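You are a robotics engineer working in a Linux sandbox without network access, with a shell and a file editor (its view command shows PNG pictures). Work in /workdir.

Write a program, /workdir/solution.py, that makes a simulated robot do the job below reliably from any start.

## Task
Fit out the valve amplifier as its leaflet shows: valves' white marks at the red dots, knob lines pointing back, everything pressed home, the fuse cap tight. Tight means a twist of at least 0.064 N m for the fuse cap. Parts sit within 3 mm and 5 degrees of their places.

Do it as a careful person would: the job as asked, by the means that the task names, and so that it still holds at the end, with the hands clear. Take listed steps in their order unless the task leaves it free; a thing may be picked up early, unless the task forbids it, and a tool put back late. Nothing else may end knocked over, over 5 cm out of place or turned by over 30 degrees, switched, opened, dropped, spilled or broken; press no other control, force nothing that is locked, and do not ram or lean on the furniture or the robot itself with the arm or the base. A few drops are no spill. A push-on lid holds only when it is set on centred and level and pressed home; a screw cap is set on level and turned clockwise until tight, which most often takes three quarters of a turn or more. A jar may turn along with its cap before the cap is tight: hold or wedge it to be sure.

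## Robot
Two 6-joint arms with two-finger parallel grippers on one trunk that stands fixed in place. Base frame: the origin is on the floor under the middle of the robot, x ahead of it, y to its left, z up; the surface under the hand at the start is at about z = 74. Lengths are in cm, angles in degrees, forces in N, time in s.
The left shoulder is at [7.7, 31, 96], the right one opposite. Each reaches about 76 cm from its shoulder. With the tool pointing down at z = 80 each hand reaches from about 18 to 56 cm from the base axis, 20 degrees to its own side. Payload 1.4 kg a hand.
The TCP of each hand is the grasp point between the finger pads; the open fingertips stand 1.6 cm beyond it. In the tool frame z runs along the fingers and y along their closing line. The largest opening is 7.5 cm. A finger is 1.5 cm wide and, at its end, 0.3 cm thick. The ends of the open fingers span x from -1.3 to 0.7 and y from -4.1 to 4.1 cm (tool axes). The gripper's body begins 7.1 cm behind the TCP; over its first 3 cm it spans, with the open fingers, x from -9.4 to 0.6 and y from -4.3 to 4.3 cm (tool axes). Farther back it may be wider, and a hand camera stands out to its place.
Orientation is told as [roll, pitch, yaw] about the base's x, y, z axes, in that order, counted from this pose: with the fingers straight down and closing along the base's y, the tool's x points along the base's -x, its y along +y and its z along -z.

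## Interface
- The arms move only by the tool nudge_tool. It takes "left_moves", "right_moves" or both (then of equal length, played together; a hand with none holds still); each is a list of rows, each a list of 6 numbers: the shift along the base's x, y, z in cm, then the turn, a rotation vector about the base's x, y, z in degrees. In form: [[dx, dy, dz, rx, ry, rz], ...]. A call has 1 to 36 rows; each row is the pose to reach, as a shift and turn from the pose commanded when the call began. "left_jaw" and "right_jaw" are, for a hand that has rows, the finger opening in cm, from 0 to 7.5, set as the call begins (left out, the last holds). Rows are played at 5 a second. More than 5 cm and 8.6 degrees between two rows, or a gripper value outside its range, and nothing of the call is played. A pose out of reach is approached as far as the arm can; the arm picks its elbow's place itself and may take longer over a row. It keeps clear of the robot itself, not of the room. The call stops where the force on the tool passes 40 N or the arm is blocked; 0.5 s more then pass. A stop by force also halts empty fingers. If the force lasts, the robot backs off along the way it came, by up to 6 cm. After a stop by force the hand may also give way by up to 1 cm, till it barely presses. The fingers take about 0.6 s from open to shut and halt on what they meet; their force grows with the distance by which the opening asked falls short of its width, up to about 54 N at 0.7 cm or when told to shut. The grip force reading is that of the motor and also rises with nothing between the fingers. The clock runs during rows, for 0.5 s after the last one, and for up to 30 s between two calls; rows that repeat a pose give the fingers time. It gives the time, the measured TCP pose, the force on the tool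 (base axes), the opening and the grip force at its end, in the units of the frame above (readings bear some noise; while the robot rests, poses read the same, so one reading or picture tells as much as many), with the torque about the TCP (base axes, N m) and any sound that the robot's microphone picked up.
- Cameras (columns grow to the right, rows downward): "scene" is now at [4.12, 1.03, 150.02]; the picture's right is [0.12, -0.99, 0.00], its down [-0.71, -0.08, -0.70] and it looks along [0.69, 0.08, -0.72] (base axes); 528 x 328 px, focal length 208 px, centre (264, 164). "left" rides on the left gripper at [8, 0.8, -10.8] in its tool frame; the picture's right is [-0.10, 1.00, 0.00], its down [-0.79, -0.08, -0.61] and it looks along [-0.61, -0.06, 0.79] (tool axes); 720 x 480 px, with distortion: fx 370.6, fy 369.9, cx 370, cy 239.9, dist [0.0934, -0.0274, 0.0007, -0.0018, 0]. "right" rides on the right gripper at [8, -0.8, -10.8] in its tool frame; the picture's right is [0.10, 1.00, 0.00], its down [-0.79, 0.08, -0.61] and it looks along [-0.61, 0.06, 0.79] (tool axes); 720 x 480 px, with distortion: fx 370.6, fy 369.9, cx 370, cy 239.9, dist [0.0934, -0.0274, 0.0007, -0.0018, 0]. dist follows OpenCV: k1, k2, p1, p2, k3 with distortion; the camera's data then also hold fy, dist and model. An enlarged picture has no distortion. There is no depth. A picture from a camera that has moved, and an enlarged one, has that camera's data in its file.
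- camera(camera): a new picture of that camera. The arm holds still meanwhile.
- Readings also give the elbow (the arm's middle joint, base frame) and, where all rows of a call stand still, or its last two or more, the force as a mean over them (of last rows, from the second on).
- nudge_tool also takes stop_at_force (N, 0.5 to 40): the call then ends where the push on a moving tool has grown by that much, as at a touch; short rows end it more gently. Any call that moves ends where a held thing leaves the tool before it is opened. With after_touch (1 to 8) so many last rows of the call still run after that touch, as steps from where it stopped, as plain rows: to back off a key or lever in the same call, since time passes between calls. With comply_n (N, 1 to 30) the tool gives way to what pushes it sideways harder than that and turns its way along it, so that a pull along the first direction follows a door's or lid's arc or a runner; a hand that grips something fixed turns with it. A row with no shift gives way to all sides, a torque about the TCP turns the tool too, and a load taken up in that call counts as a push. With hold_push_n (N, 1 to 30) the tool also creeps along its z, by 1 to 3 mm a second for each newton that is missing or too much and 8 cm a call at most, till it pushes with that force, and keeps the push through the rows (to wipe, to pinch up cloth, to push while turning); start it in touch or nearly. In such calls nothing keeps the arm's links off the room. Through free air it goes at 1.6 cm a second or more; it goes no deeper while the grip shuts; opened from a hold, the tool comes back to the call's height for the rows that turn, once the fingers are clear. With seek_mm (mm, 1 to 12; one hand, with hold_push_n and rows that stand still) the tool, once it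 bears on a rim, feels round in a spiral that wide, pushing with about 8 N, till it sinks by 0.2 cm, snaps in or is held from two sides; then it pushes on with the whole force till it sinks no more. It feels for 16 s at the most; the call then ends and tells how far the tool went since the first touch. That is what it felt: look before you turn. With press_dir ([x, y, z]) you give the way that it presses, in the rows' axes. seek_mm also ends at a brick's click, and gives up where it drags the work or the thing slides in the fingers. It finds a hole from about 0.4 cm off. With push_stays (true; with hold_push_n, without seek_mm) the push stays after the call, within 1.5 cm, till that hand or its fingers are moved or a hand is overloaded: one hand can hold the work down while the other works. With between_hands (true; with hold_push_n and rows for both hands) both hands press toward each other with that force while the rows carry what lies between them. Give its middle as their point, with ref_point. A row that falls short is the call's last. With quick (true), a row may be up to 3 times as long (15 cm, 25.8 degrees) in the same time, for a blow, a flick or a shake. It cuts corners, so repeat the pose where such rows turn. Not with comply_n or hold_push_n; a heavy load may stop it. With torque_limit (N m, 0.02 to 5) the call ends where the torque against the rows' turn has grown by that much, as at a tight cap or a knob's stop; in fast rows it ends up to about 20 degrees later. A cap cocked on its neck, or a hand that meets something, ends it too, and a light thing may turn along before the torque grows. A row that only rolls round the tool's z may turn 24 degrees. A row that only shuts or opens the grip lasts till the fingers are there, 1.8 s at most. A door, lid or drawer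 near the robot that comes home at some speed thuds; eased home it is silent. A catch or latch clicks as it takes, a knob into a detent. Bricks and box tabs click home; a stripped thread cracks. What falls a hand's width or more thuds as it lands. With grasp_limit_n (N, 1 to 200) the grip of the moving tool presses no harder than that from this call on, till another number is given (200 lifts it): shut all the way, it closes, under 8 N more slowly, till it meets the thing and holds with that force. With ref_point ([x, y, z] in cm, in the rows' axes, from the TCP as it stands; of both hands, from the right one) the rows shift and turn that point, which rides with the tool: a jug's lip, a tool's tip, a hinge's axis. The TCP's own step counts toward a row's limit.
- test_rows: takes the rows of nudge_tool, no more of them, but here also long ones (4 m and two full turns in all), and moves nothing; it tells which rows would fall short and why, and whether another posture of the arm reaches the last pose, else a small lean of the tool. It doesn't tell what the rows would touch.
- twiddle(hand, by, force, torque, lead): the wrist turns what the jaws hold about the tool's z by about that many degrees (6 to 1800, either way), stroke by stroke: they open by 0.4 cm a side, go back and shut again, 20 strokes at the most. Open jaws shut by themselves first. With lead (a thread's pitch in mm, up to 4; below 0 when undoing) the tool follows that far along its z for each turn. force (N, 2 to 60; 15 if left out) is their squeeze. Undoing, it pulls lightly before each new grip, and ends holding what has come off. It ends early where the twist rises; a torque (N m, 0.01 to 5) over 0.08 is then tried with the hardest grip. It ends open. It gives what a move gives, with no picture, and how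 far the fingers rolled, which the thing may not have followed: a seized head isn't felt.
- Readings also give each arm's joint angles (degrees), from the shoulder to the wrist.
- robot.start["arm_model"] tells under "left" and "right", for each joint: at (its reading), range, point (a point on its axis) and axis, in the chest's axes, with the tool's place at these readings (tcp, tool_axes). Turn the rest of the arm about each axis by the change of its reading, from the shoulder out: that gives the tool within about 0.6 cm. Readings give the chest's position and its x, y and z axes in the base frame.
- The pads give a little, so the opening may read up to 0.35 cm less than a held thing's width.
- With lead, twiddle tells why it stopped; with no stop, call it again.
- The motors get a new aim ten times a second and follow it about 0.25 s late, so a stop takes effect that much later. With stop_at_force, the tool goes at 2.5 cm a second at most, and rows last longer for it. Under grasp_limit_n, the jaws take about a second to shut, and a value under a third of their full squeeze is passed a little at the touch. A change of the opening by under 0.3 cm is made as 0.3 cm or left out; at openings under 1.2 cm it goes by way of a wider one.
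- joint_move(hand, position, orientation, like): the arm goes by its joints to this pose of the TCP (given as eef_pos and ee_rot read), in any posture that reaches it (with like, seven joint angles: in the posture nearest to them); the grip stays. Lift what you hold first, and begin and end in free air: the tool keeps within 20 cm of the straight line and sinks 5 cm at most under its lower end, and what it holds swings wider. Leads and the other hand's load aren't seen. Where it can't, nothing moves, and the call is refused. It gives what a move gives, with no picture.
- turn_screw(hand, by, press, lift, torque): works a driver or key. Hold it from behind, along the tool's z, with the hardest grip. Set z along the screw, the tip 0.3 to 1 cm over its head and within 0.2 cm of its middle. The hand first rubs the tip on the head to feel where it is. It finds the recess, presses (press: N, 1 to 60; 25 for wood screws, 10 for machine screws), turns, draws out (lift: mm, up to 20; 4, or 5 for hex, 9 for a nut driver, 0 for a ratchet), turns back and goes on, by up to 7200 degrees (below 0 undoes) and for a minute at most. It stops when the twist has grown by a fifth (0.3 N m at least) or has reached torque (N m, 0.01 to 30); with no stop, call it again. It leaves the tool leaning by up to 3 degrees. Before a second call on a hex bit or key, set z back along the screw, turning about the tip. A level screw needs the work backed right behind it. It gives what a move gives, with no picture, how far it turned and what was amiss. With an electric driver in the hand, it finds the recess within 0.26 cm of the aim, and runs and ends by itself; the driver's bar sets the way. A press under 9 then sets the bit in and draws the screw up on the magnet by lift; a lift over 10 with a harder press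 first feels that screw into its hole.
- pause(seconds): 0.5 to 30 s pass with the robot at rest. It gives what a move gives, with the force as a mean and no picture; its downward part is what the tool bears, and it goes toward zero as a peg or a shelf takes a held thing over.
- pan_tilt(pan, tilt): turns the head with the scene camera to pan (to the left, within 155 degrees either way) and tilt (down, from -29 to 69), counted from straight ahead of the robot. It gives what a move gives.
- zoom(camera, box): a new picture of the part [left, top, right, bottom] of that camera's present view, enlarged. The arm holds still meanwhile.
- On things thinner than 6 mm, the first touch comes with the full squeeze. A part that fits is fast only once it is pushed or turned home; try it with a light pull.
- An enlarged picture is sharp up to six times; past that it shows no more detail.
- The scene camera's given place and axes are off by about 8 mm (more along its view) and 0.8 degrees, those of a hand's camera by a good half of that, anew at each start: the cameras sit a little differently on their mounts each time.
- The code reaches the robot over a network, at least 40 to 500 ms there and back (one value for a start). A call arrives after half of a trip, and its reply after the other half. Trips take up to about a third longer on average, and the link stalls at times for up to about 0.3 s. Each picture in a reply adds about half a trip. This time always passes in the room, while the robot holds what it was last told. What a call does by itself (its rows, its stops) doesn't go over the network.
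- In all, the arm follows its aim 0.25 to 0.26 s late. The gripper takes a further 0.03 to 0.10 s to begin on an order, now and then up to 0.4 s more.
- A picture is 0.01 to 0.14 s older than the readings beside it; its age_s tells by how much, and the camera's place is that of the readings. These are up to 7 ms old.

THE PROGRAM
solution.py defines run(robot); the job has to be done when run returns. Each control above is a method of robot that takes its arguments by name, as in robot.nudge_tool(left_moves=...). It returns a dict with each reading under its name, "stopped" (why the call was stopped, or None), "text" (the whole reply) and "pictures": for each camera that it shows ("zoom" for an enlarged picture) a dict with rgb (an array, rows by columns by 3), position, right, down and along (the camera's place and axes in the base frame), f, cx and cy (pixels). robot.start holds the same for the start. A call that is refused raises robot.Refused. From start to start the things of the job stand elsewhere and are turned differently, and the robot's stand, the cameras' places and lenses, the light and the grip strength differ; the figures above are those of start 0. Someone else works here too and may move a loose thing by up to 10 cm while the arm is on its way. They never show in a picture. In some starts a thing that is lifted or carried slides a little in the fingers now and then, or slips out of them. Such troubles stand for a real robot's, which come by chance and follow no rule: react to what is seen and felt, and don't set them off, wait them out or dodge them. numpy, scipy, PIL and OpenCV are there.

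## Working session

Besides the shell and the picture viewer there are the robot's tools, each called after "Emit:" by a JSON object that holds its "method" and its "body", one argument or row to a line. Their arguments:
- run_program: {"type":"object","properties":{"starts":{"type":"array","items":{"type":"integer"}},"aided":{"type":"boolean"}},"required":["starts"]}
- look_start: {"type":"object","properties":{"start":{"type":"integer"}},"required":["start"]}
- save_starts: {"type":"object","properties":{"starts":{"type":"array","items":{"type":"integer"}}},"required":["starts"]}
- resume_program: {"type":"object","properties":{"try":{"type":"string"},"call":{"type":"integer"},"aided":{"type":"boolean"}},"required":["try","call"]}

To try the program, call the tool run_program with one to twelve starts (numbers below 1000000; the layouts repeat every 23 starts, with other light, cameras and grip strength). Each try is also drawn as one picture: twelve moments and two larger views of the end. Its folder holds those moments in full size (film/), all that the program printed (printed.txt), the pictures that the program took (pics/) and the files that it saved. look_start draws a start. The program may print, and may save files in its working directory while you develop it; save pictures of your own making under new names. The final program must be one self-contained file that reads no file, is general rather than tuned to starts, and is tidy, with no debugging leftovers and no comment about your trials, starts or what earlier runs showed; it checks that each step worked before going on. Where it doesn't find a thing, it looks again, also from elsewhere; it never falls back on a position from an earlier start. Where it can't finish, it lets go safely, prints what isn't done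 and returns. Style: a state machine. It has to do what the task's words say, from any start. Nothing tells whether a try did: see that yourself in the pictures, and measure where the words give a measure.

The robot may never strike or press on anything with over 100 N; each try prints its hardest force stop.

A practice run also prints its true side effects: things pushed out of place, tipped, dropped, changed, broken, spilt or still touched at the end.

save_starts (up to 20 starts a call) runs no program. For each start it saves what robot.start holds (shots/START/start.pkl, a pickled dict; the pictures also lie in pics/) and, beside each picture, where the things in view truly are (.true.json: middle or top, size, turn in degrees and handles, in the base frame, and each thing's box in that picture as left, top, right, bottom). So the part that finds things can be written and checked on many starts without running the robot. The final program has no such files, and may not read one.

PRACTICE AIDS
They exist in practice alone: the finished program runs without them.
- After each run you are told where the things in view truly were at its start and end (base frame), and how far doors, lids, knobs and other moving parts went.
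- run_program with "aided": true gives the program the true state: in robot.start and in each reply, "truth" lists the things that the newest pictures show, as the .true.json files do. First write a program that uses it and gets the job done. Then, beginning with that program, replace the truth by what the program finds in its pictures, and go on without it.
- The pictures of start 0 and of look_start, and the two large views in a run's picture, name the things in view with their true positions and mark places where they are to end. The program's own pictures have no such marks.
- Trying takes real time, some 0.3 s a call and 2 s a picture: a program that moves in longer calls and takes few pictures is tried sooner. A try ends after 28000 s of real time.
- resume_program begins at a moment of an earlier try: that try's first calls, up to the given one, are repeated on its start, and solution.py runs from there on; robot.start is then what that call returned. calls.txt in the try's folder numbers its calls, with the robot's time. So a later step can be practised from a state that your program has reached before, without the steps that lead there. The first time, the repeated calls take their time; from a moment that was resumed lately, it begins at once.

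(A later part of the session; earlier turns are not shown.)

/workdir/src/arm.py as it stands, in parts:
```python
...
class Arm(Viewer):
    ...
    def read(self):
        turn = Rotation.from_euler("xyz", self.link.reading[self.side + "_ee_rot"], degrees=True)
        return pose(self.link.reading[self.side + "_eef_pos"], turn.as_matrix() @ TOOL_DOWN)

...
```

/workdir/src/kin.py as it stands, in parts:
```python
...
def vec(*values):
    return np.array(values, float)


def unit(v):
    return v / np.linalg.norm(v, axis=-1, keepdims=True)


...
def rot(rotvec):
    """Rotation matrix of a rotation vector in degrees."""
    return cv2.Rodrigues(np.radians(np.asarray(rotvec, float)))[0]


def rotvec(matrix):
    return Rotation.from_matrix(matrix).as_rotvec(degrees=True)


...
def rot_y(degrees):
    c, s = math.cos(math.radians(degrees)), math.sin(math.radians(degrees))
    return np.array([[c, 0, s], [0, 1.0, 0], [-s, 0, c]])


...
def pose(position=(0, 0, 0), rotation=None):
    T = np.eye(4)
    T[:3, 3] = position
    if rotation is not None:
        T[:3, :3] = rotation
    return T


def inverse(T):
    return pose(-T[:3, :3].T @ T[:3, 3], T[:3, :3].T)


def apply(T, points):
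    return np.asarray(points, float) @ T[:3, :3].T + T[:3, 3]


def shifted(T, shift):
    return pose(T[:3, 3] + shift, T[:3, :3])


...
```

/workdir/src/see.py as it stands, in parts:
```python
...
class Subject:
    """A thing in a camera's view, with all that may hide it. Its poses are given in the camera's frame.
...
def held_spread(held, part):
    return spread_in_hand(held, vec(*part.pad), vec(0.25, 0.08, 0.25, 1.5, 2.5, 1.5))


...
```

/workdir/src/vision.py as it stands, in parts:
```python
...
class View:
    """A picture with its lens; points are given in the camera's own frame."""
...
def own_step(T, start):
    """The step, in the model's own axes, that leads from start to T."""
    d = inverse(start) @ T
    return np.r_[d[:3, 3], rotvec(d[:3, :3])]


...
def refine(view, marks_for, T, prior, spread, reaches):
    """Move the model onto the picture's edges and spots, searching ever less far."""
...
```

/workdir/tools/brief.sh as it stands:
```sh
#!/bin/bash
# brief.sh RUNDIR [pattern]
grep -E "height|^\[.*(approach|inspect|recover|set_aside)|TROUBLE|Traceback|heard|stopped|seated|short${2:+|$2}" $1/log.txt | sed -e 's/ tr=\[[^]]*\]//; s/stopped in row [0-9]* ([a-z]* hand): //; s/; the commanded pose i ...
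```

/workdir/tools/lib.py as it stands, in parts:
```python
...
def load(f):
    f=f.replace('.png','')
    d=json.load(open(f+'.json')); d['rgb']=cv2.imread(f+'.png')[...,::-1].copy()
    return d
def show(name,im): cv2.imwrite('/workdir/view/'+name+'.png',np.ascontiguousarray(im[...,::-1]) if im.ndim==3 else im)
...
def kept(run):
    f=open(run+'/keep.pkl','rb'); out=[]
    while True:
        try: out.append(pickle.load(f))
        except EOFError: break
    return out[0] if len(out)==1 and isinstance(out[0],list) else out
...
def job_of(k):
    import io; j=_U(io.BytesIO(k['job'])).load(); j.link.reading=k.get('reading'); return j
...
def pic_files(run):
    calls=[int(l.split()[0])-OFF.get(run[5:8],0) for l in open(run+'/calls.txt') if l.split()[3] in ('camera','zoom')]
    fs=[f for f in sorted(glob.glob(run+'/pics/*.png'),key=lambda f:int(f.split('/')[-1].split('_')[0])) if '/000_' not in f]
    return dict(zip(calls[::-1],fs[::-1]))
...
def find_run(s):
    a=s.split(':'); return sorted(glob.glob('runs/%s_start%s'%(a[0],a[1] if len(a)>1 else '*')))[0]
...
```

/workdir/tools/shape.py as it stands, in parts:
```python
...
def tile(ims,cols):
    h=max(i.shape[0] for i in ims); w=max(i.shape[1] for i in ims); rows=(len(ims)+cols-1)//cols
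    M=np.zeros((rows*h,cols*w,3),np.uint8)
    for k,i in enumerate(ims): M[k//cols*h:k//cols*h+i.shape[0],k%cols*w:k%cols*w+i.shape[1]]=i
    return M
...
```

```bash
cd /workdir; W=200 tools/brief.sh runs/038_start70 | head -20; grep -n "^\[" runs/038_start70/log.txt | head -20
```

```text
[22] inspect rectifier t=12 
[33] approach rectifier t=38 ('right', 35, 20, 20, 1.1, None)
 #74 height 2.72 read 2.64 at 5.0 N T(54.5, -7.0, 85.8)/-1/14
 #101 height 2.57 read 2.52 at 5.0 N T(54.8, -6.9, 85.7)/-1/18
 #128 height 2.50 read 2.46 at 5.0 N T(54.6, -6.8, 85.8)/0/26
 #140 height 0.87 read 0.84 at 1.25 N T(52.6, -7.6, 84.3)/2/31
 #147 nudge6 t=184 Fz=4 Mz=-0.07 o=3.53/31.7 T(47.7, -9.7, 81.1)/26/88 the arm was blocked (hand on something outside)
 #151 nudge6 t=189 Fz=4 Mz=0.01 o=3.53/31.5 T(47.7, -9.7, 81.1)/26/88 the arm was blocked (hand on something outside)
 #159 seated rectifier 0.17/378 off=[-0.08 0.06 -1.29 0.07 -0.2 -8.94] T(47.7, -9.7, 81.0)/25/88
 #163 seated rectifier 0.21/376 off=[-0.06 -0.3 1.16 1.65 -0.04 7.64] T(47.7, -9.7, 81.0)/25/88
 #167 seated rectifier 0.18/377 off=[-0.01 -0.08 -1.59 0.3 0.16 3.87] T(47.7, -9.7, 81.0)/25/88
 #171 seated rectifier 0.22/377 off=[-0.15 -0.25 -1.16 1.16 -0.67 9.56] T(47.7, -9.7, 81.0)/25/88
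TROUBLE check rectifier Trouble('it is not on its seat')
[171] recover rectifier t=214 
[182] inspect rectifier t=226 
TROUBLE inspect rectifier Trouble('its stripe is not to be seen')
[217] recover rectifier t=265 
[228] inspect rectifier t=277 
TROUBLE inspect rectifier Trouble('its stripe is not to be seen')
[263] recover rectifier t=316 
1:[0] prepare None t=0 cpu=0 
2:[0] find_amplifier None t=0 cpu=1 
6:[9] survey None t=9 cpu=2 
38:[22] search None t=12 cpu=9 
39:[22] choose None t=12 cpu=9 
40:[22] inspect rectifier t=12 cpu=9 
51:[31] choose rectifier t=33 cpu=11 
54:[33] approach rectifier t=38 cpu=12 ('right', 35, 20, 20, 1.1, None)
58:[35] reach rectifier t=40 cpu=13 
64:[42] grasp rectifier t=49 cpu=13 
66:[43] lift rectifier t=52 cpu=13 
69:[45] carry rectifier t=56 cpu=13 
74:[48] align rectifier t=59 cpu=17 
98:[70] insert rectifier t=83 cpu=21 
104:[75] align rectifier t=95 cpu=21 
128:[97] insert rectifier t=115 cpu=25 
134:[102] align rectifier t=128 cpu=25 
158:[124] insert rectifier t=147 cpu=30 
164:[129] align rectifier t=160 cpu=30 
175:[138] insert rectifier t=169 cpu=33 
```

View /workdir/runs/038_start70/film.png

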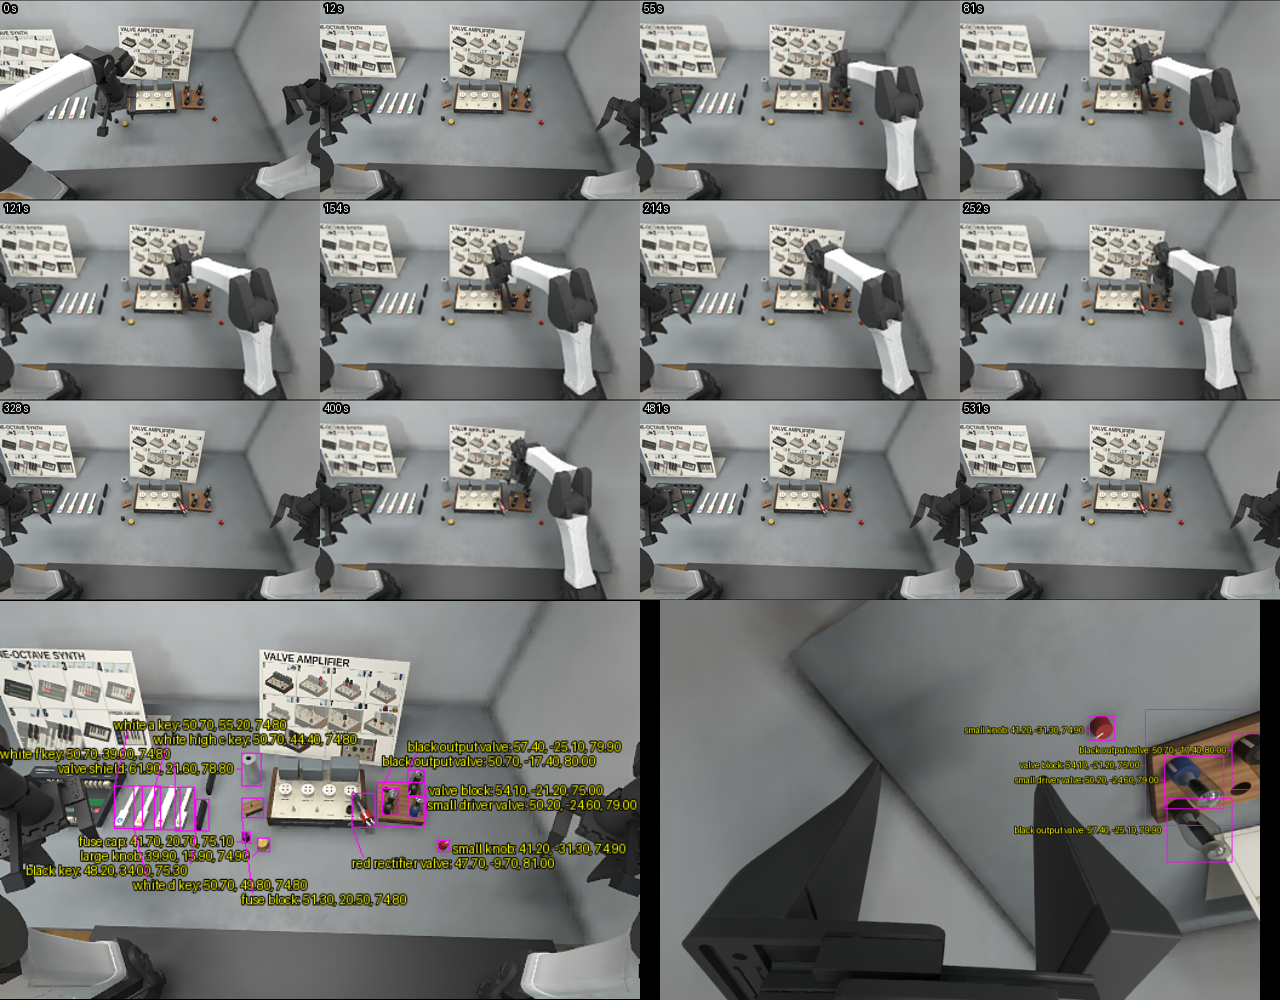

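```bash
cd /workdir && sed -n '40,104p' runs/038_start70/log.txt | sed -e 's/ tr=\[[^]]*\]//; s/  */ /g' | cut -c1-210
```

```text
[22] inspect rectifier t=12 cpu=9 
 #23 joint0 t=22 p=[ 24.66 -43.09 99.04] Fz=1 Mz=0.02 o=7.5/0.0 T(57.9, -17.9, 79.6)/-24/0 
 #24 joint0 t=23 p=[ 24.62 -43.11 99.02] Fz=0 Mz=0.0 o=7.5/0.1 T(57.9, -17.9, 79.6)/-24/0 
 #25 nudge18 t=27 p=[39.49 -1.24 97.53] Fz=-1 Mz=0.05 o=7.5/0.0 T(57.9, -17.9, 79.6)/-24/0 
 #26 sight amplifier 0.94/374 dtool=[-1.04 0.71 -0.08 1.33 -0.85 -2.51] 0.8s
 #27 nudge6 t=30 p=[46.6 1.35 88.6 ] Fz=-0 Mz=0.0 o=7.5/0.0 T(57.9, -17.9, 79.6)/-24/0 
 #28 sight amplifier 0.89/341 dtool=[0.02 0.08 0.04 0.07 0.13 0.19] 0.1s
 #29 nudge9 t=33 p=[ 54.7 -15.97 87.01] Fz=1 Mz=0.03 o=7.5/0.1 T(57.9, -17.9, 79.6)/-24/0 
 #30 outlook right eye=[ 44.43 -11.04 94.28]
 #31 measure rectifier guess=[ 57.45 -17.27] -> [ 57.13 -17.53] -24* s=0.72/377 like=0.00 m=1 0.3s
 #31 measure rectifier guess=[ 57.45 -17.27] -> [ 57.13 -17.53] -24* s=0.72/377 like=0.00 m=1 0.3s
[31] choose rectifier t=33 cpu=11 
 #32 joint0 t=37 p=[ 54.69 -15.97 86.98] Fz=1 Mz=0.03 o=7.5/0.0 T(57.9, -17.9, 79.6)/-24/0 
 #33 joint0 t=38 p=[ 54.71 -16.03 87. ] Fz=-1 Mz=-0.01 o=7.5/0.0 T(57.9, -17.9, 79.6)/-24/0 
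[33] approach rectifier t=38 cpu=12 ('right', 35, 20, 20, 1.1, None)
 #34 nudge6 t=40 p=[ 51.66 -16.95 88.89] Fz=-0 Mz=-0.01 o=5.21/0.0 T(57.9, -17.9, 79.6)/-24/0 
 #35 sight amplifier 0.85/52 dtool=[ 0.04 0.03 0.16 0.3 -0.45 -0.3 ] 0.3s
 #35 sight rectifier 0.70/112 dtool=[-0.01 -0. -0. 0.01 0.03 -0. ] at=[ 57.62 -17.29 76. ] -24 d=[ 0.17 -0.02 -0. -0.03] T(57.9, -17.9, 79.6)/-24/0 0.3s
[35] reach rectifier t=40 cpu=13 
 #36 nudge8 t=43 p=[ 54.84 -17.22 84.3 ] Fz=-0 Mz=-0.03 o=5.21/0.1 T(57.9, -17.9, 79.6)/-24/0 
 #37 nudge1 t=44 p=[ 55.16 -17.15 84.45] Fz=-0 Mz=-0.03 o=5.21/0.0 T(57.9, -17.9, 79.6)/-24/0 
 #39 nudge14 t=47 p=[ 57.37 -17.38 80.89] Fz=1 Mz=-0.04 o=5.21/0.0 T(57.9, -17.9, 79.6)/-24/0 
 #40 nudge1 t=48 p=[ 57.8 -17.26 81.07] Fz=1 Mz=-0.03 o=5.21/0.1 T(57.9, -17.9, 79.6)/-24/0 
 #41 nudge1 t=49 p=[ 57.55 -17.3 80.99] Fz=0 Mz=0.02 o=5.21/0.0 T(57.9, -17.9, 79.6)/-24/0 
[42] grasp rectifier t=49 cpu=13 
 #43 nudge8 t=52 p=[ 57.54 -17.29 80.98] Fz=0 Mz=-0.03 o=3.56/32.5 T(57.9, -17.8, 79.7)/-24/1 
[43] lift rectifier t=52 cpu=13 
 #44 nudge9 t=55 off=[ 3.94 -11.13 -2.99 -0.34 0.86 -24.41] Fz=-2 Mz=-0.02 o=3.56/32.2 T(57.6, -18.0, 81.5)/-24/2 
 #45 nudge4 t=56 off=[ 3.97 -11.02 -0.33 -0.47 0.63 -24.32] Fz=-0 Mz=0.01 o=3.56/32.8 T(57.6, -18.2, 82.7)/-25/9 
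[45] carry rectifier t=56 cpu=13 
 #46 nudge8 t=59 off=[-0.31 -0.12 3.79 -0.63 1.15 -0.28] Fz=1 Mz=-0.03 o=3.56/32.3 T(53.3, -7.5, 86.7)/-1/9 
 #47 sight amplifier 0.80/193 dtool=[-0.08 -0.11 -0.03 -0.21 0.14 -0. ] off=[-0.4 -0.24 3.75 -0.84 1.29 -0.28] 0.1s
 #47 slid rectifier 0.23/391 dtool=[0. 0. 0. 0. 0. 0.] dheld=[0. 0. 0. 0. 0. 0.] off=[-0.4 -0.24 3.75 -0.84 1.29 -0.28] 3.1s
 #48 held rectifier 0.34/300 dtool=[0. 0. 0. 0. 0. 0.] dheld=[0. 0. 0. 0. 0. 0.] off=[-0.4 -0.24 3.75 -0.84 1.29 -0.28] 0.3s
[48] align rectifier t=59 cpu=17 
 #49 nudge3 t=64 off=[ 0.27 -0.01 2.9 0.05 -0.19 -0.21] Fz=4 Mz=-0.07 o=3.56/32.2 T(53.9, -7.2, 86.0)/-1/8 
 #50 nudge1 t=65 off=[ 0.27 0.04 2.87 0.39 0.07 -0.13] Fz=6 Mz=-0.03 o=3.56/32.7 T(53.9, -7.2, 86.0)/-1/8 
 #51 nudge1 t=66 off=[ 0.72 0.25 2.65 0.54 -0.74 0.16] Fz=6 Mz=0.02 o=3.56/32.1 T(54.2, -7.2, 85.8)/-1/11 
 #52 nudge1 t=67 off=[ 0.71 0.25 2.67 0.47 -0.55 0.16] Fz=6 Mz=-0.05 o=3.56/31.9 T(54.2, -7.2, 85.8)/-1/11 
 #53 sight amplifier 0.78/171 dtool=[ 0.07 -0.05 0.1 0. -0.23 -0.01] off=[ 0.8 0.2 2.78 0.47 -0.78 0.15] 0.1s
 #53 slid rectifier 0.24/388 dtool=[0. 0. 0. 0. 0. 0.] dheld=[0. 0. 0. 0. 0. 0.] off=[ 0.8 0.2 2.78 0.47 -0.78 0.15] 3.4s
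 #54 held rectifier 0.35/301 dtool=[0. 0. 0. 0. 0. 0.] dheld=[0. 0. 0. 0. 0. 0.] off=[ 0.8 0.2 2.78 0.47 -0.78 0.15] 0.3s
 #55 nudge1 t=72 off=[ 0.8 0.24 2.73 0.54 -0.75 0.21] Fz=6 Mz=0.03 o=3.56/31.9 T(54.3, -7.1, 85.8)/-1/11 
 #56 nudge1 t=73 off=[ 0.8 0.21 2.72 0.47 -0.56 0.11] Fz=4 Mz=0.05 o=3.56/32.0 T(54.3, -7.1, 85.8)/-1/12 
 #57 nudge1 t=74 off=[ 0.77 0.28 2.72 0.89 -0.28 0.15] Fz=5 Mz=0.03 o=3.56/32.7 T(54.3, -7.2, 85.8)/-1/11 
 #58 sight amplifier 0.75/167 dtool=[ 0.06 -0.06 0.05 -0.07 -0.15 -0.05] off=[ 0.84 0.21 2.78 0.82 -0.43 0.1 ] 0.3s
 #59 nudge1 t=75 off=[ 0.84 0.2 2.77 0.31 -0.64 -0.79] Fz=6 Mz=0.09 o=3.56/32.0 T(54.3, -7.1, 85.8)/-2/12 
 #60 nudge1 t=76 off=[ 0.81 0.23 2.76 0.07 -0.73 -0.26] Fz=5 Mz=0.01 o=3.53/32.0 T(54.3, -7.1, 85.8)/-2/12 
 #61 nudge1 t=77 off=[ 0.79 0.32 2.76 0.02 -0.43 0.19] Fz=5 Mz=0.07 o=3.53/31.9 T(54.3, -7.1, 85.8)/-1/12 
 #62 sight amplifier 0.75/171 dtool=[ 0.03 -0.07 0.01 -0.01 -0.04 -0.14] off=[ 0.82 0.24 2.77 0.01 -0.47 0.06] 0.1s
 #63 nudge1 t=78 off=[ 0.8 0.23 2.88 0.72 -1.89 0.04] Fz=3 Mz=0.02 o=3.53/31.9 T(54.2, -7.2, 85.8)/-2/11 
 #64 nudge1 t=79 off=[ 0.77 0.23 2.84 0.68 -1.8 0.04] Fz=4 Mz=0.05 o=3.53/32.1 T(54.2, -7.2, 85.8)/-2/11 
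 #65 nudge1 t=80 off=[ 0.74 0.23 2.8 0.71 -1.67 0.09] Fz=5 Mz=0.02 o=3.53/31.7 T(54.2, -7.2, 85.8)/-2/11 
 #66 sight amplifier 0.77/171 dtool=[ 0.02 -0.03 0.01 -0.01 -0.05 -0.04] off=[ 0.76 0.2 2.8 0.7 -1.73 0.05] 0.1s
 #67 nudge1 t=81 off=[ 0.76 0.22 2.77 0.82 -1.57 0.07] Fz=6 Mz=0.02 o=3.53/31.7 T(54.2, -7.2, 85.8)/-1/11 
 #68 nudge1 t=82 off=[ 0.78 0.22 2.77 0.82 -1.57 -0.03] Fz=6 Mz=0.15 o=3.53/30.7 T(54.2, -7.2, 85.8)/-1/11 
 #69 nudge1 t=83 off=[ 0.79 0.22 2.76 0.78 -1.48 -0.03] Fz=6 Mz=0.06 o=3.53/32.4 T(54.2, -7.2, 85.8)/-1/11 
 #70 sight amplifier 0.76/171 dtool=[-0. -0. 0.02 -0.01 -0.02 0.06] off=[ 0.79 0.21 2.78 0.77 -1.5 0.03] 0.1s
[70] insert rectifier t=83 cpu=21 
 #71 nudge10 t=86 off=[ 0.81 0.21 2.78 0.77 -1.5 0.03] Fz=6 Mz=-0.01 o=3.53/31.5 T(54.2, -7.2, 85.8)/-1/11 
 #72 nudge13 t=89 off=[ 0.96 0.28 2.76 0.81 -1.59 0.04] Fz=9 Mz=-0.03 o=3.53/31.5 T(54.3, -7.1, 85.8)/-2/12 
 #73 nudge16 t=93 off=[ 1.28 0.38 2.64 0.85 -1.89 -0.02] Fz=8 Mz=-0.01 o=3.53/31.9 T(54.5, -7.0, 85.8)/-1/14 
 #74 height 2.72 read 2.64 at 5.0 N T(54.5, -7.0, 85.8)/-1/14
 #75 nudge7 t=95 off=[ 1.2 0.4 3.09 1.38 -2.11 0.07] Fz=-0 Mz=-0.02 o=3.53/32.2 T(54.3, -7.0, 86.0)/-1/14 
[75] align rectifier t=95 cpu=21 
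```

```bash
cd /workdir && cat tools/fit.py
```

```text
exec(open('/workdir/tools/lib.py').read())
# usage: fit.py run n... : draws the kept fits whose last picture is call n (green fit; exp=1: expected pose)
run=find_run(sys.argv[1]); ims=[]; want=[int(a) for a in sys.argv[2:] if a.isdigit()]; names=[a for a in sys.argv[2:] if not a.isdigit()]
for k in kept(run):
    if 'ns' in k and (k['ns'][-1] in want or not want) and (not names or any(n in k['name'] for n in names)) and k['count']>0:
        j=job_of(k); arm=j.arms[k['side']=='right']; thing=[t for t in [j.room.amplifier]+j.room.parts+j.room.blocks if t.name==k['name']][0]
        T=inverse(arm.camera)@thing.place if 'exp' in os.environ else k['T']
        v=views_of(run,k)[-1]; m=Subject(thing,T,arm,j.room).marks(T)
        im=draw(v,T,visible_marks(v,T,m),crop=int(os.environ.get('crop',45)),size=(440,360)); cv2.putText(im,'%d %s %.2f'%(k['ns'][-1],k['name'],k['support']),(3,12),0,.45,(255,255,0),1); ims.append(im)
show('a',tile(ims[:16],min(len(ims),3 if len(ims)<10 else 4)))
```

```bash
cd /workdir && python3 - <<'E'
exec(open('/workdir/tools/lib.py').read())
run=find_run('038:70'); F=pic_files(run)
ims=[cv2.resize(load(F[n])['rgb'],(720,480)) for n in (42,47,48,53)]
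show('a',tile(ims,2))
for k in kept(run):
    if k['kind']=='slid' and k['ns']==[47]:
        print([t for t in k['reading'].get('truth') or [] if 'rect' in t['name']])
E
```

```text
[{'name': 'red rectifier valve', 'centre': [53.3, -7.5, 86.7], 'size': [3.8, 3.8, 10.1], 'yaw': -91.0, 'tilt': 9, 'foot_top_z': [81.4, 92.0]}]
```

View /workdir/view/a.png

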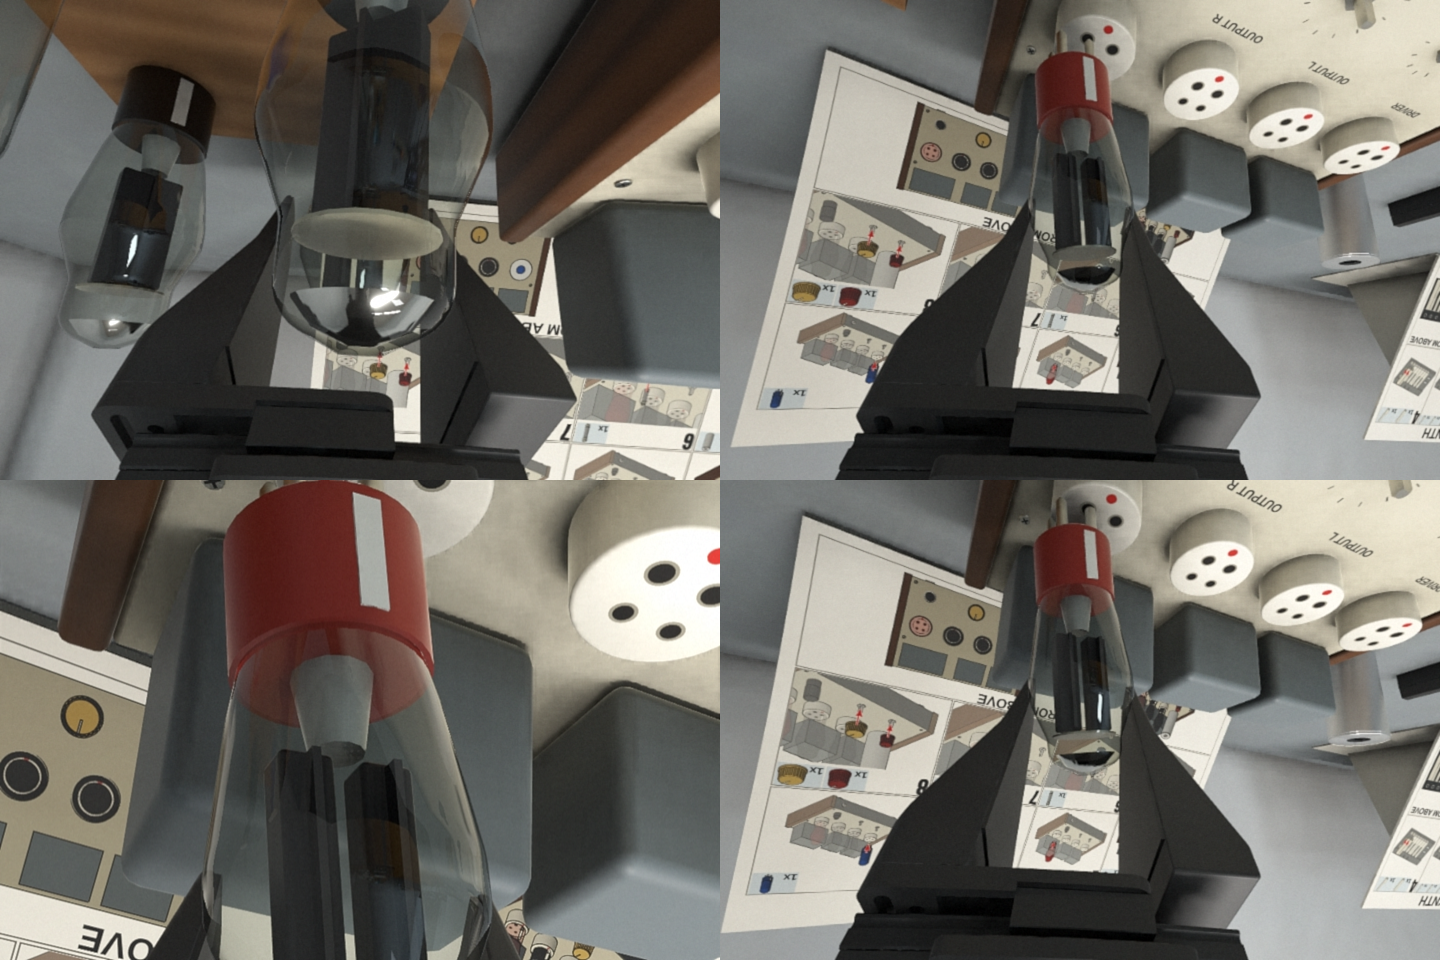

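```bash
cd /workdir && cat > /tmp/b.py <<'E'
exec(open('/workdir/tools/lib.py').read())
run=find_run('038:70'); F=pic_files(run)
k=[k for k in kept(run) if k['kind']=='slid' and k['ns']==[47]][0]
j=job_of(k); arm=j.arms[1]; part=j.part; v=View(load(F[47]))
subject, pad = Subject(part, inverse(arm.mount) @ arm.held, arm, j.room), pose(part.pad)
res=[]
for dz in np.arange(-2.4,-0.9,0.3):
  for dx in np.arange(-1.2,1.3,0.4):
    for sw in (-9,0,9):
      for roll in (-8,0,8):
        held=pad@pose(rotation=rot_y(sw))@inverse(pad)@arm.held
        held=held@pose((0,0,part.grip_height+dz*0))@pose(rotation=rot(vec(roll,0,0)))@pose((0,0,-part.grip_height))@pose((0,0,dz))
        way=unit(np.cross(vec(0,1,0),held[:3,2])); held=shifted(held,dx*way)
        start=inverse(arm.mount)@held
        fit=refine(v,subject.marks,start,start,held_spread(held,part),(0.3,0.2,0.12,0.07,0.05))
        res.append((fit.support,dz,dx,sw,roll,fit))
res.sort(key=lambda r:-r[0])
for r in res[:8]:
    h=arm.mount@r[5].T
    print('%.2f'%r[0],np.round(r[1:5],1),'own',own_step(h,arm.held),'tool: bulge at',apply(h,(0,0,5.37)),'was',apply(arm.held,(0,0,5.37)),'rot',rotvec(h[:3,:3]@arm.held[:3,:3].T))
E
python3 /tmp/b.py
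```

```text
0.67 [-1.5  0.   0.  -8. ] own [-0.15 -0.86 -1.46 -8.29 -0.03 -2.18] tool: bulge at [ 0.71 -0.04  0.89] was [-0.28  0.   -0.28] rot [ 7.66  2.79 -2.63]
0.66 [-1.5 -0.4  0.  -8. ] own [-0.17 -0.87 -1.44 -8.13 -0.32 -2.  ] tool: bulge at [ 0.75 -0.04  0.83] was [-0.28  0.   -0.28] rot [ 7.53  2.47 -2.74]
0.61 [-1.2 -0.4  0.  -8. ] own [-0.3  -0.89 -1.31 -7.42 -0.17 -1.51] tool: bulge at [ 0.78 -0.08  0.64] was [-0.28  0.   -0.28] rot [ 6.65  2.36 -2.74]
0.58 [-1.5  0.4  9.  -8. ] own [-0.17 -0.89 -1.57 -9.73  4.17 -2.94] tool: bulge at [ 0.47 -0.08  1.22] was [-0.28  0.   -0.28] rot [ 8.04  7.24 -1.95]
0.58 [-1.8  0.   0.  -8. ] own [-0.02 -0.83 -1.58 -7.41 -0.8  -2.69] tool: bulge at [ 0.74 -0.1   1.  ] was [-0.28  0.   -0.28] rot [ 7.49  1.77 -1.89]
0.58 [-1.8  0.8  9.  -8. ] own [-0.04 -0.86 -1.71 -9.51  4.33 -3.19] tool: bulge at [ 0.44 -0.12  1.42] was [-0.28  0.   -0.28] rot [ 7.96  7.31 -1.6 ]
0.58 [-1.5  0.8  9.  -8. ] own [-0.01 -0.83 -1.58 -9.51  3.4  -3.23] tool: bulge at [ 0.39 -0.07  1.28] was [-0.28  0.   -0.28] rot [ 8.25  6.43 -1.75]
0.57 [-1.2  0.   9.  -8. ] own [-0.56 -0.96 -1.16 -9.14  3.79 -0.15] tool: bulge at [ 0.62 -0.03  0.62] was [-0.28  0.   -0.28] rot [ 6.11  6.67 -4.01]
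```

```bash
cd /workdir && W=200 tools/brief.sh runs/038_start80 | head -30; W=200 tools/brief.sh runs/038_start79 | head -60
```

```text
[54] inspect rectifier t=68 
[81] approach rectifier t=110 ('right', 20, 10, 10, 0.7, None)
 #110 height 1.06 read 0.99 at 3.0 N T(33.2, -42.9, 85.5)/-45/0
 #114 nudge4 t=154 Fz=24 Mz=0.1 o=3.6/36.4 T(33.2, -42.9, 84.6)/-45/0 heard: snap
 #119 seated rectifier 0.63/374 off=[-0.02 -0.02 0.05 -0.28 -0.12 -0.48] T(33.2, -42.9, 84.6)/-45/0
[124] inspect output R t=167 
TROUBLE inspect output R Trouble('its stripe is not to be seen')
[159] recover output R t=221 
[176] approach output R t=244 ('right', 20, -10, -10, 0.9, None)
 #200 height 1.05 read 0.97 at 3.0 N T(37.5, -38.9, 85.8)/-45/2
 #204 nudge4 t=288 Fz=25 Mz=-0.04 o=3.64/36.0 T(37.4, -38.8, 84.9)/-45/1 the force on the tool passed its limit at 40 N (the readings are from after the stop) heard: snap
 #210 seated output R 0.72/385 off=[-0.03 0.02 0.18 -0.72 0.03 -0.66] T(37.4, -38.8, 84.9)/-45/1
[215] inspect output L t=301 
TROUBLE inspect output L Trouble('its stripe is not to be seen')
[250] recover output L t=366 
[261] inspect output L t=382 
TROUBLE inspect output L Trouble('its stripe is not to be seen')
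[296] recover output L t=447 
[307] inspect output L t=463 
TROUBLE inspect output L Trouble('its stripe is not to be seen')
[342] recover output L t=533 
[353] inspect output L t=549 
TROUBLE inspect output L Trouble('its stripe is not to be seen')
[388] recover output L t=616 
[399] inspect output L t=632 
TROUBLE inspect output L Trouble('its stripe is not to be seen')
[434] recover output L t=695 
[445] inspect output L t=712 
TROUBLE inspect output L Trouble('its stripe is not to be seen')
[480] recover output L t=775 
[73] inspect rectifier t=61 
[80] approach rectifier t=73 ('left', 35, -10, -10, 1.3, None)
 #115 height 1.08 read 1.03 at 3.0 N T(42.9, 33.1, 85.5)/45/1
 #116 nudge4 t=116 Fz=17 Mz=-0.19 o=3.62/40.5 T(42.9, 33.1, 84.6)/45/1 heard: snap
 #121 seated rectifier 0.59/200 off=[ 0.04 -0.02 -0.04 0.34 0.1 -0.05] T(42.9, 33.1, 84.6)/45/1
[128] approach output R t=133 ('left', 30, -20, -20, 1.2, None)
 #155 height 1.03 read 0.96 at 3.0 N T(38.8, 37.2, 85.8)/45/1
 #157 nudge8 t=176 Fz=0 Mz=0.01 o=3.65/37.8 T(38.7, 37.2, 84.9)/45/2 heard: snap
 #161 seated output R 0.60/257 off=[ 0.01 -0.01 -0.18 -0.02 -0.18 -0. ] T(38.7, 37.2, 84.9)/45/2
[168] approach output L t=190 ('left', 40, 0, 0, 3.7, None)
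 #200 height 0.77 read 0.75 at 3.0 N T(34.8, 41.3, 85.5)/45/1
 #202 nudge9 t=239 Fz=1 Mz=-0.05 o=3.73/38.0 T(34.7, 41.2, 84.9)/45/2 heard: snap
 #206 seated output L 0.69/150 off=[-0.04 -0.04 -0.03 0.54 -0.41 -0. ] T(34.7, 41.3, 84.9)/45/1
[213] approach driver t=252 ('left', 35, -50, -50, 2.3, None)
 #234 height 1.07 read 1.08 at 5.0 N T(30.7, 45.9, 85.0)/44/5
TROUBLE press driver Trouble('it does not go home')
[248] recover driver t=308 
 #268 height 0.80 read 0.78 at 5.0 N T(30.7, 45.8, 84.6)/45/5
TROUBLE press driver Trouble('it does not go home')
[282] recover driver t=356 
 #316 height 0.76 read 0.75 at 5.0 N T(30.7, 45.8, 84.6)/45/5
TROUBLE press driver Trouble('it does not go home')
[330] recover driver t=413 
[333] set_aside driver t=419 
[351] approach driver t=448 ('left', 40, -50, -50, 2.8, None)
TROUBLE approach driver Trouble('it is not where it was')
[353] recover driver t=454 
[362] inspect driver t=463 
TROUBLE inspect driver Trouble('its stripe is not to be seen')
[397] recover driver t=513 
[408] inspect driver t=526 
TROUBLE inspect driver Trouble('its stripe is not to be seen')
[443] recover driver t=576 
[454] inspect driver t=590 
TROUBLE inspect driver Trouble('its stripe is not to be seen')
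[489] recover driver t=640 
```

```bash
cd /workdir && python3 - <<'E'
exec(open('/workdir/tools/lib.py').read())
run=find_run('038:80'); last=None
for k in kept(run):
    r=k.get('reading')
    if r and r.get('truth'):
        s=sorted((t['name'][:9],tuple(t['centre']),t['tilt']) for t in r['truth'] if 'output' in t['name'] or 'driver' in t['name'])
        if s!=last and (k.get('n') or k['ns'][0])<262: print(k['kind'],k.get('n') or k['ns'],s); last=s
E
grep -n "^\[" runs/038_start80/log.txt | head -40 | cut -c1-80 | tr '\n' ';'
```

```text
outlook 5 [('black out', (19.8, -43.6, 79.9), 0)]
outlook 8 [('black out', (18.8, -53.7, 79.9), 0), ('black out', (19.8, -43.6, 79.9), 0), ('small dri', (14.3, -48.2, 79.0), 0)]
outlook 12 [('black out', (18.8, -53.7, 79.9), 0), ('black out', (19.8, -43.6, 79.9), 0)]
sight [30] [('black out', (18.8, -53.7, 79.9), 0), ('black out', (19.8, -43.6, 79.9), 0), ('small dri', (14.3, -48.2, 79.0), 0)]
sight [32] [('black out', (18.8, -53.7, 79.9), 0), ('black out', (19.8, -43.6, 79.9), 0)]
outlook 37 [('black out', (18.8, -53.7, 79.9), 0), ('black out', (19.8, -43.6, 79.9), 0), ('small dri', (14.3, -48.2, 79.0), 0)]
sight [41] [('black out', (18.8, -53.7, 79.9), 0), ('black out', (19.8, -43.6, 79.9), 0)]
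sight [45] [('black out', (18.8, -53.7, 79.9), 0), ('black out', (19.8, -43.6, 79.9), 0), ('small dri', (14.3, -48.2, 79.0), 0)]
outlook 49 [('black out', (18.8, -53.7, 79.9), 0), ('black out', (19.8, -43.6, 79.9), 0)]
outlook 53 [('black out', (18.8, -53.7, 79.9), 0), ('black out', (19.8, -43.6, 79.9), 0), ('small dri', (14.3, -48.2, 79.0), 0)]
outlook 58 [('black out', (18.8, -53.7, 79.9), 0), ('black out', (19.8, -43.6, 79.9), 0)]
sight [63] [('black out', (18.8, -53.7, 79.9), 0), ('black out', (19.8, -43.6, 79.9), 0), ('small dri', (14.3, -48.2, 79.0), 0)]
sight [99] [('black out', (18.8, -53.7, 79.9), 0), ('black out', (19.8, -43.6, 79.9), 0)]
sight [133] [('black out', (18.8, -53.7, 79.9), 0), ('black out', (19.8, -43.6, 79.9), 0), ('small dri', (14.3, -48.2, 79.0), 0)]
sight [138] [('black out', (18.8, -53.7, 79.9), 0), ('black out', (19.8, -43.6, 79.9), 0)]
sight [143] [('black out', (18.8, -53.7, 79.9), 0), ('black out', (19.8, -43.6, 79.9), 0), ('small dri', (14.3, -48.2, 79.0), 0)]
outlook 153 [('black out', (18.8, -53.7, 79.9), 0), ('black out', (21.7, -43.7, 80.1), 25), ('small dri', (14.3, -48.2, 79.0), 0)]
sight [158] [('black out', (18.8, -53.7, 79.9), 0), ('black out', (23.5, -48.7, 77.7), 86), ('small dri', (14.3, -48.2, 79.0), 0)]
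sight [188] [('black out', (23.5, -48.7, 77.7), 86), ('black out', (37.2, -38.6, 89.8), 1), ('small dri', (14.2, -48.1, 79.0), 0)]
sight [194] [('black out', (23.5, -48.7, 77.7), 86), ('black out', (37.5, -38.8, 86.7), 1)]
sight [197] [('black out', (23.5, -48.7, 77.7), 86), ('black out', (37.4, -38.8, 86.6), 1)]
sight [210] [('black out', (23.5, -48.7, 77.7), 86), ('black out', (37.4, -38.8, 84.9), 1)]
sight [224] [('black out', (23.5, -48.7, 77.7), 86), ('black out', (37.4, -38.8, 84.9), 1), ('small dri', (14.2, -48.1, 79.0), 0)]
1:[0] prepare None t=0 cpu=0 ;2:[0] find_amplifier None t=0 cpu=1 ;6:[9] survey None t=11 cpu=2 ;40:[24] search None t=14 cpu=10 ;51:[33] search None t=38 cpu=11 ;56:[37] search None t=44 cpu=12 ;62:[41] search None t=50 cpu=12 ;68:[45] search None t=57 cpu=13 ;73:[49] search None t=62 cpu=13 ;79:[54] search None t=68 cpu=14 ;80:[54] choose None t=68 cpu=14 ;81:[54] inspect rectifier t=68 cpu=14 ;166:[79] choose rectifier t=103 cpu=31 ;169:[81] approach rectifier t=110 cpu=32 ('right', 20, 10, 10, 0.7, None);173:[83] reach rectifier t=113 cpu=33 ;181:[89] grasp rectifier t=122 cpu=33 ;183:[90] lift rectifier t=125 cpu=33 ;186:[92] carry rectifier t=129 cpu=33 ;191:[95] align rectifier t=131 cpu=35 ;205:[107] insert rectifier t=144 cpu=36 ;209:[110] press rectifier t=148 cpu=36 ;216:[116] release rectifier t=158 cpu=36 ;219:[118] check rectifier t=162 cpu=36 ;222:[119] survey rectifier t=162 cpu=37 ;227:[124] search rectifier t=167 cpu=37 ;228:[124] choose rectifier t=167 cpu=37 ;229:[124] inspect output R t=167 cpu=37 ;321:[159] recover output R t=221 cpu=53 ;326:[163] survey output R t=230 cpu=53 ;351:[174] search output R t=234 cpu=57 ;352:[174] choose output R t=234 cpu=57 ;355:[176] approach output R t=244 cpu=58 ('right', 20, -10, -10, 0.9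, None);358:[178] reach output R t=247 cpu=59 ;364:[183] grasp output R t=255 cpu=60 ;366:[184] lift output R t=259 cpu=60 ;369:[186] carry output R t=263 cpu=60 ;374:[189] align output R t=268 cpu=62 ;384:[197] insert output R t=278 cpu=64 ;388:[200] press output R t=282 cpu=64 ;396:[207] release output R t=292 cpu=64 ;
```

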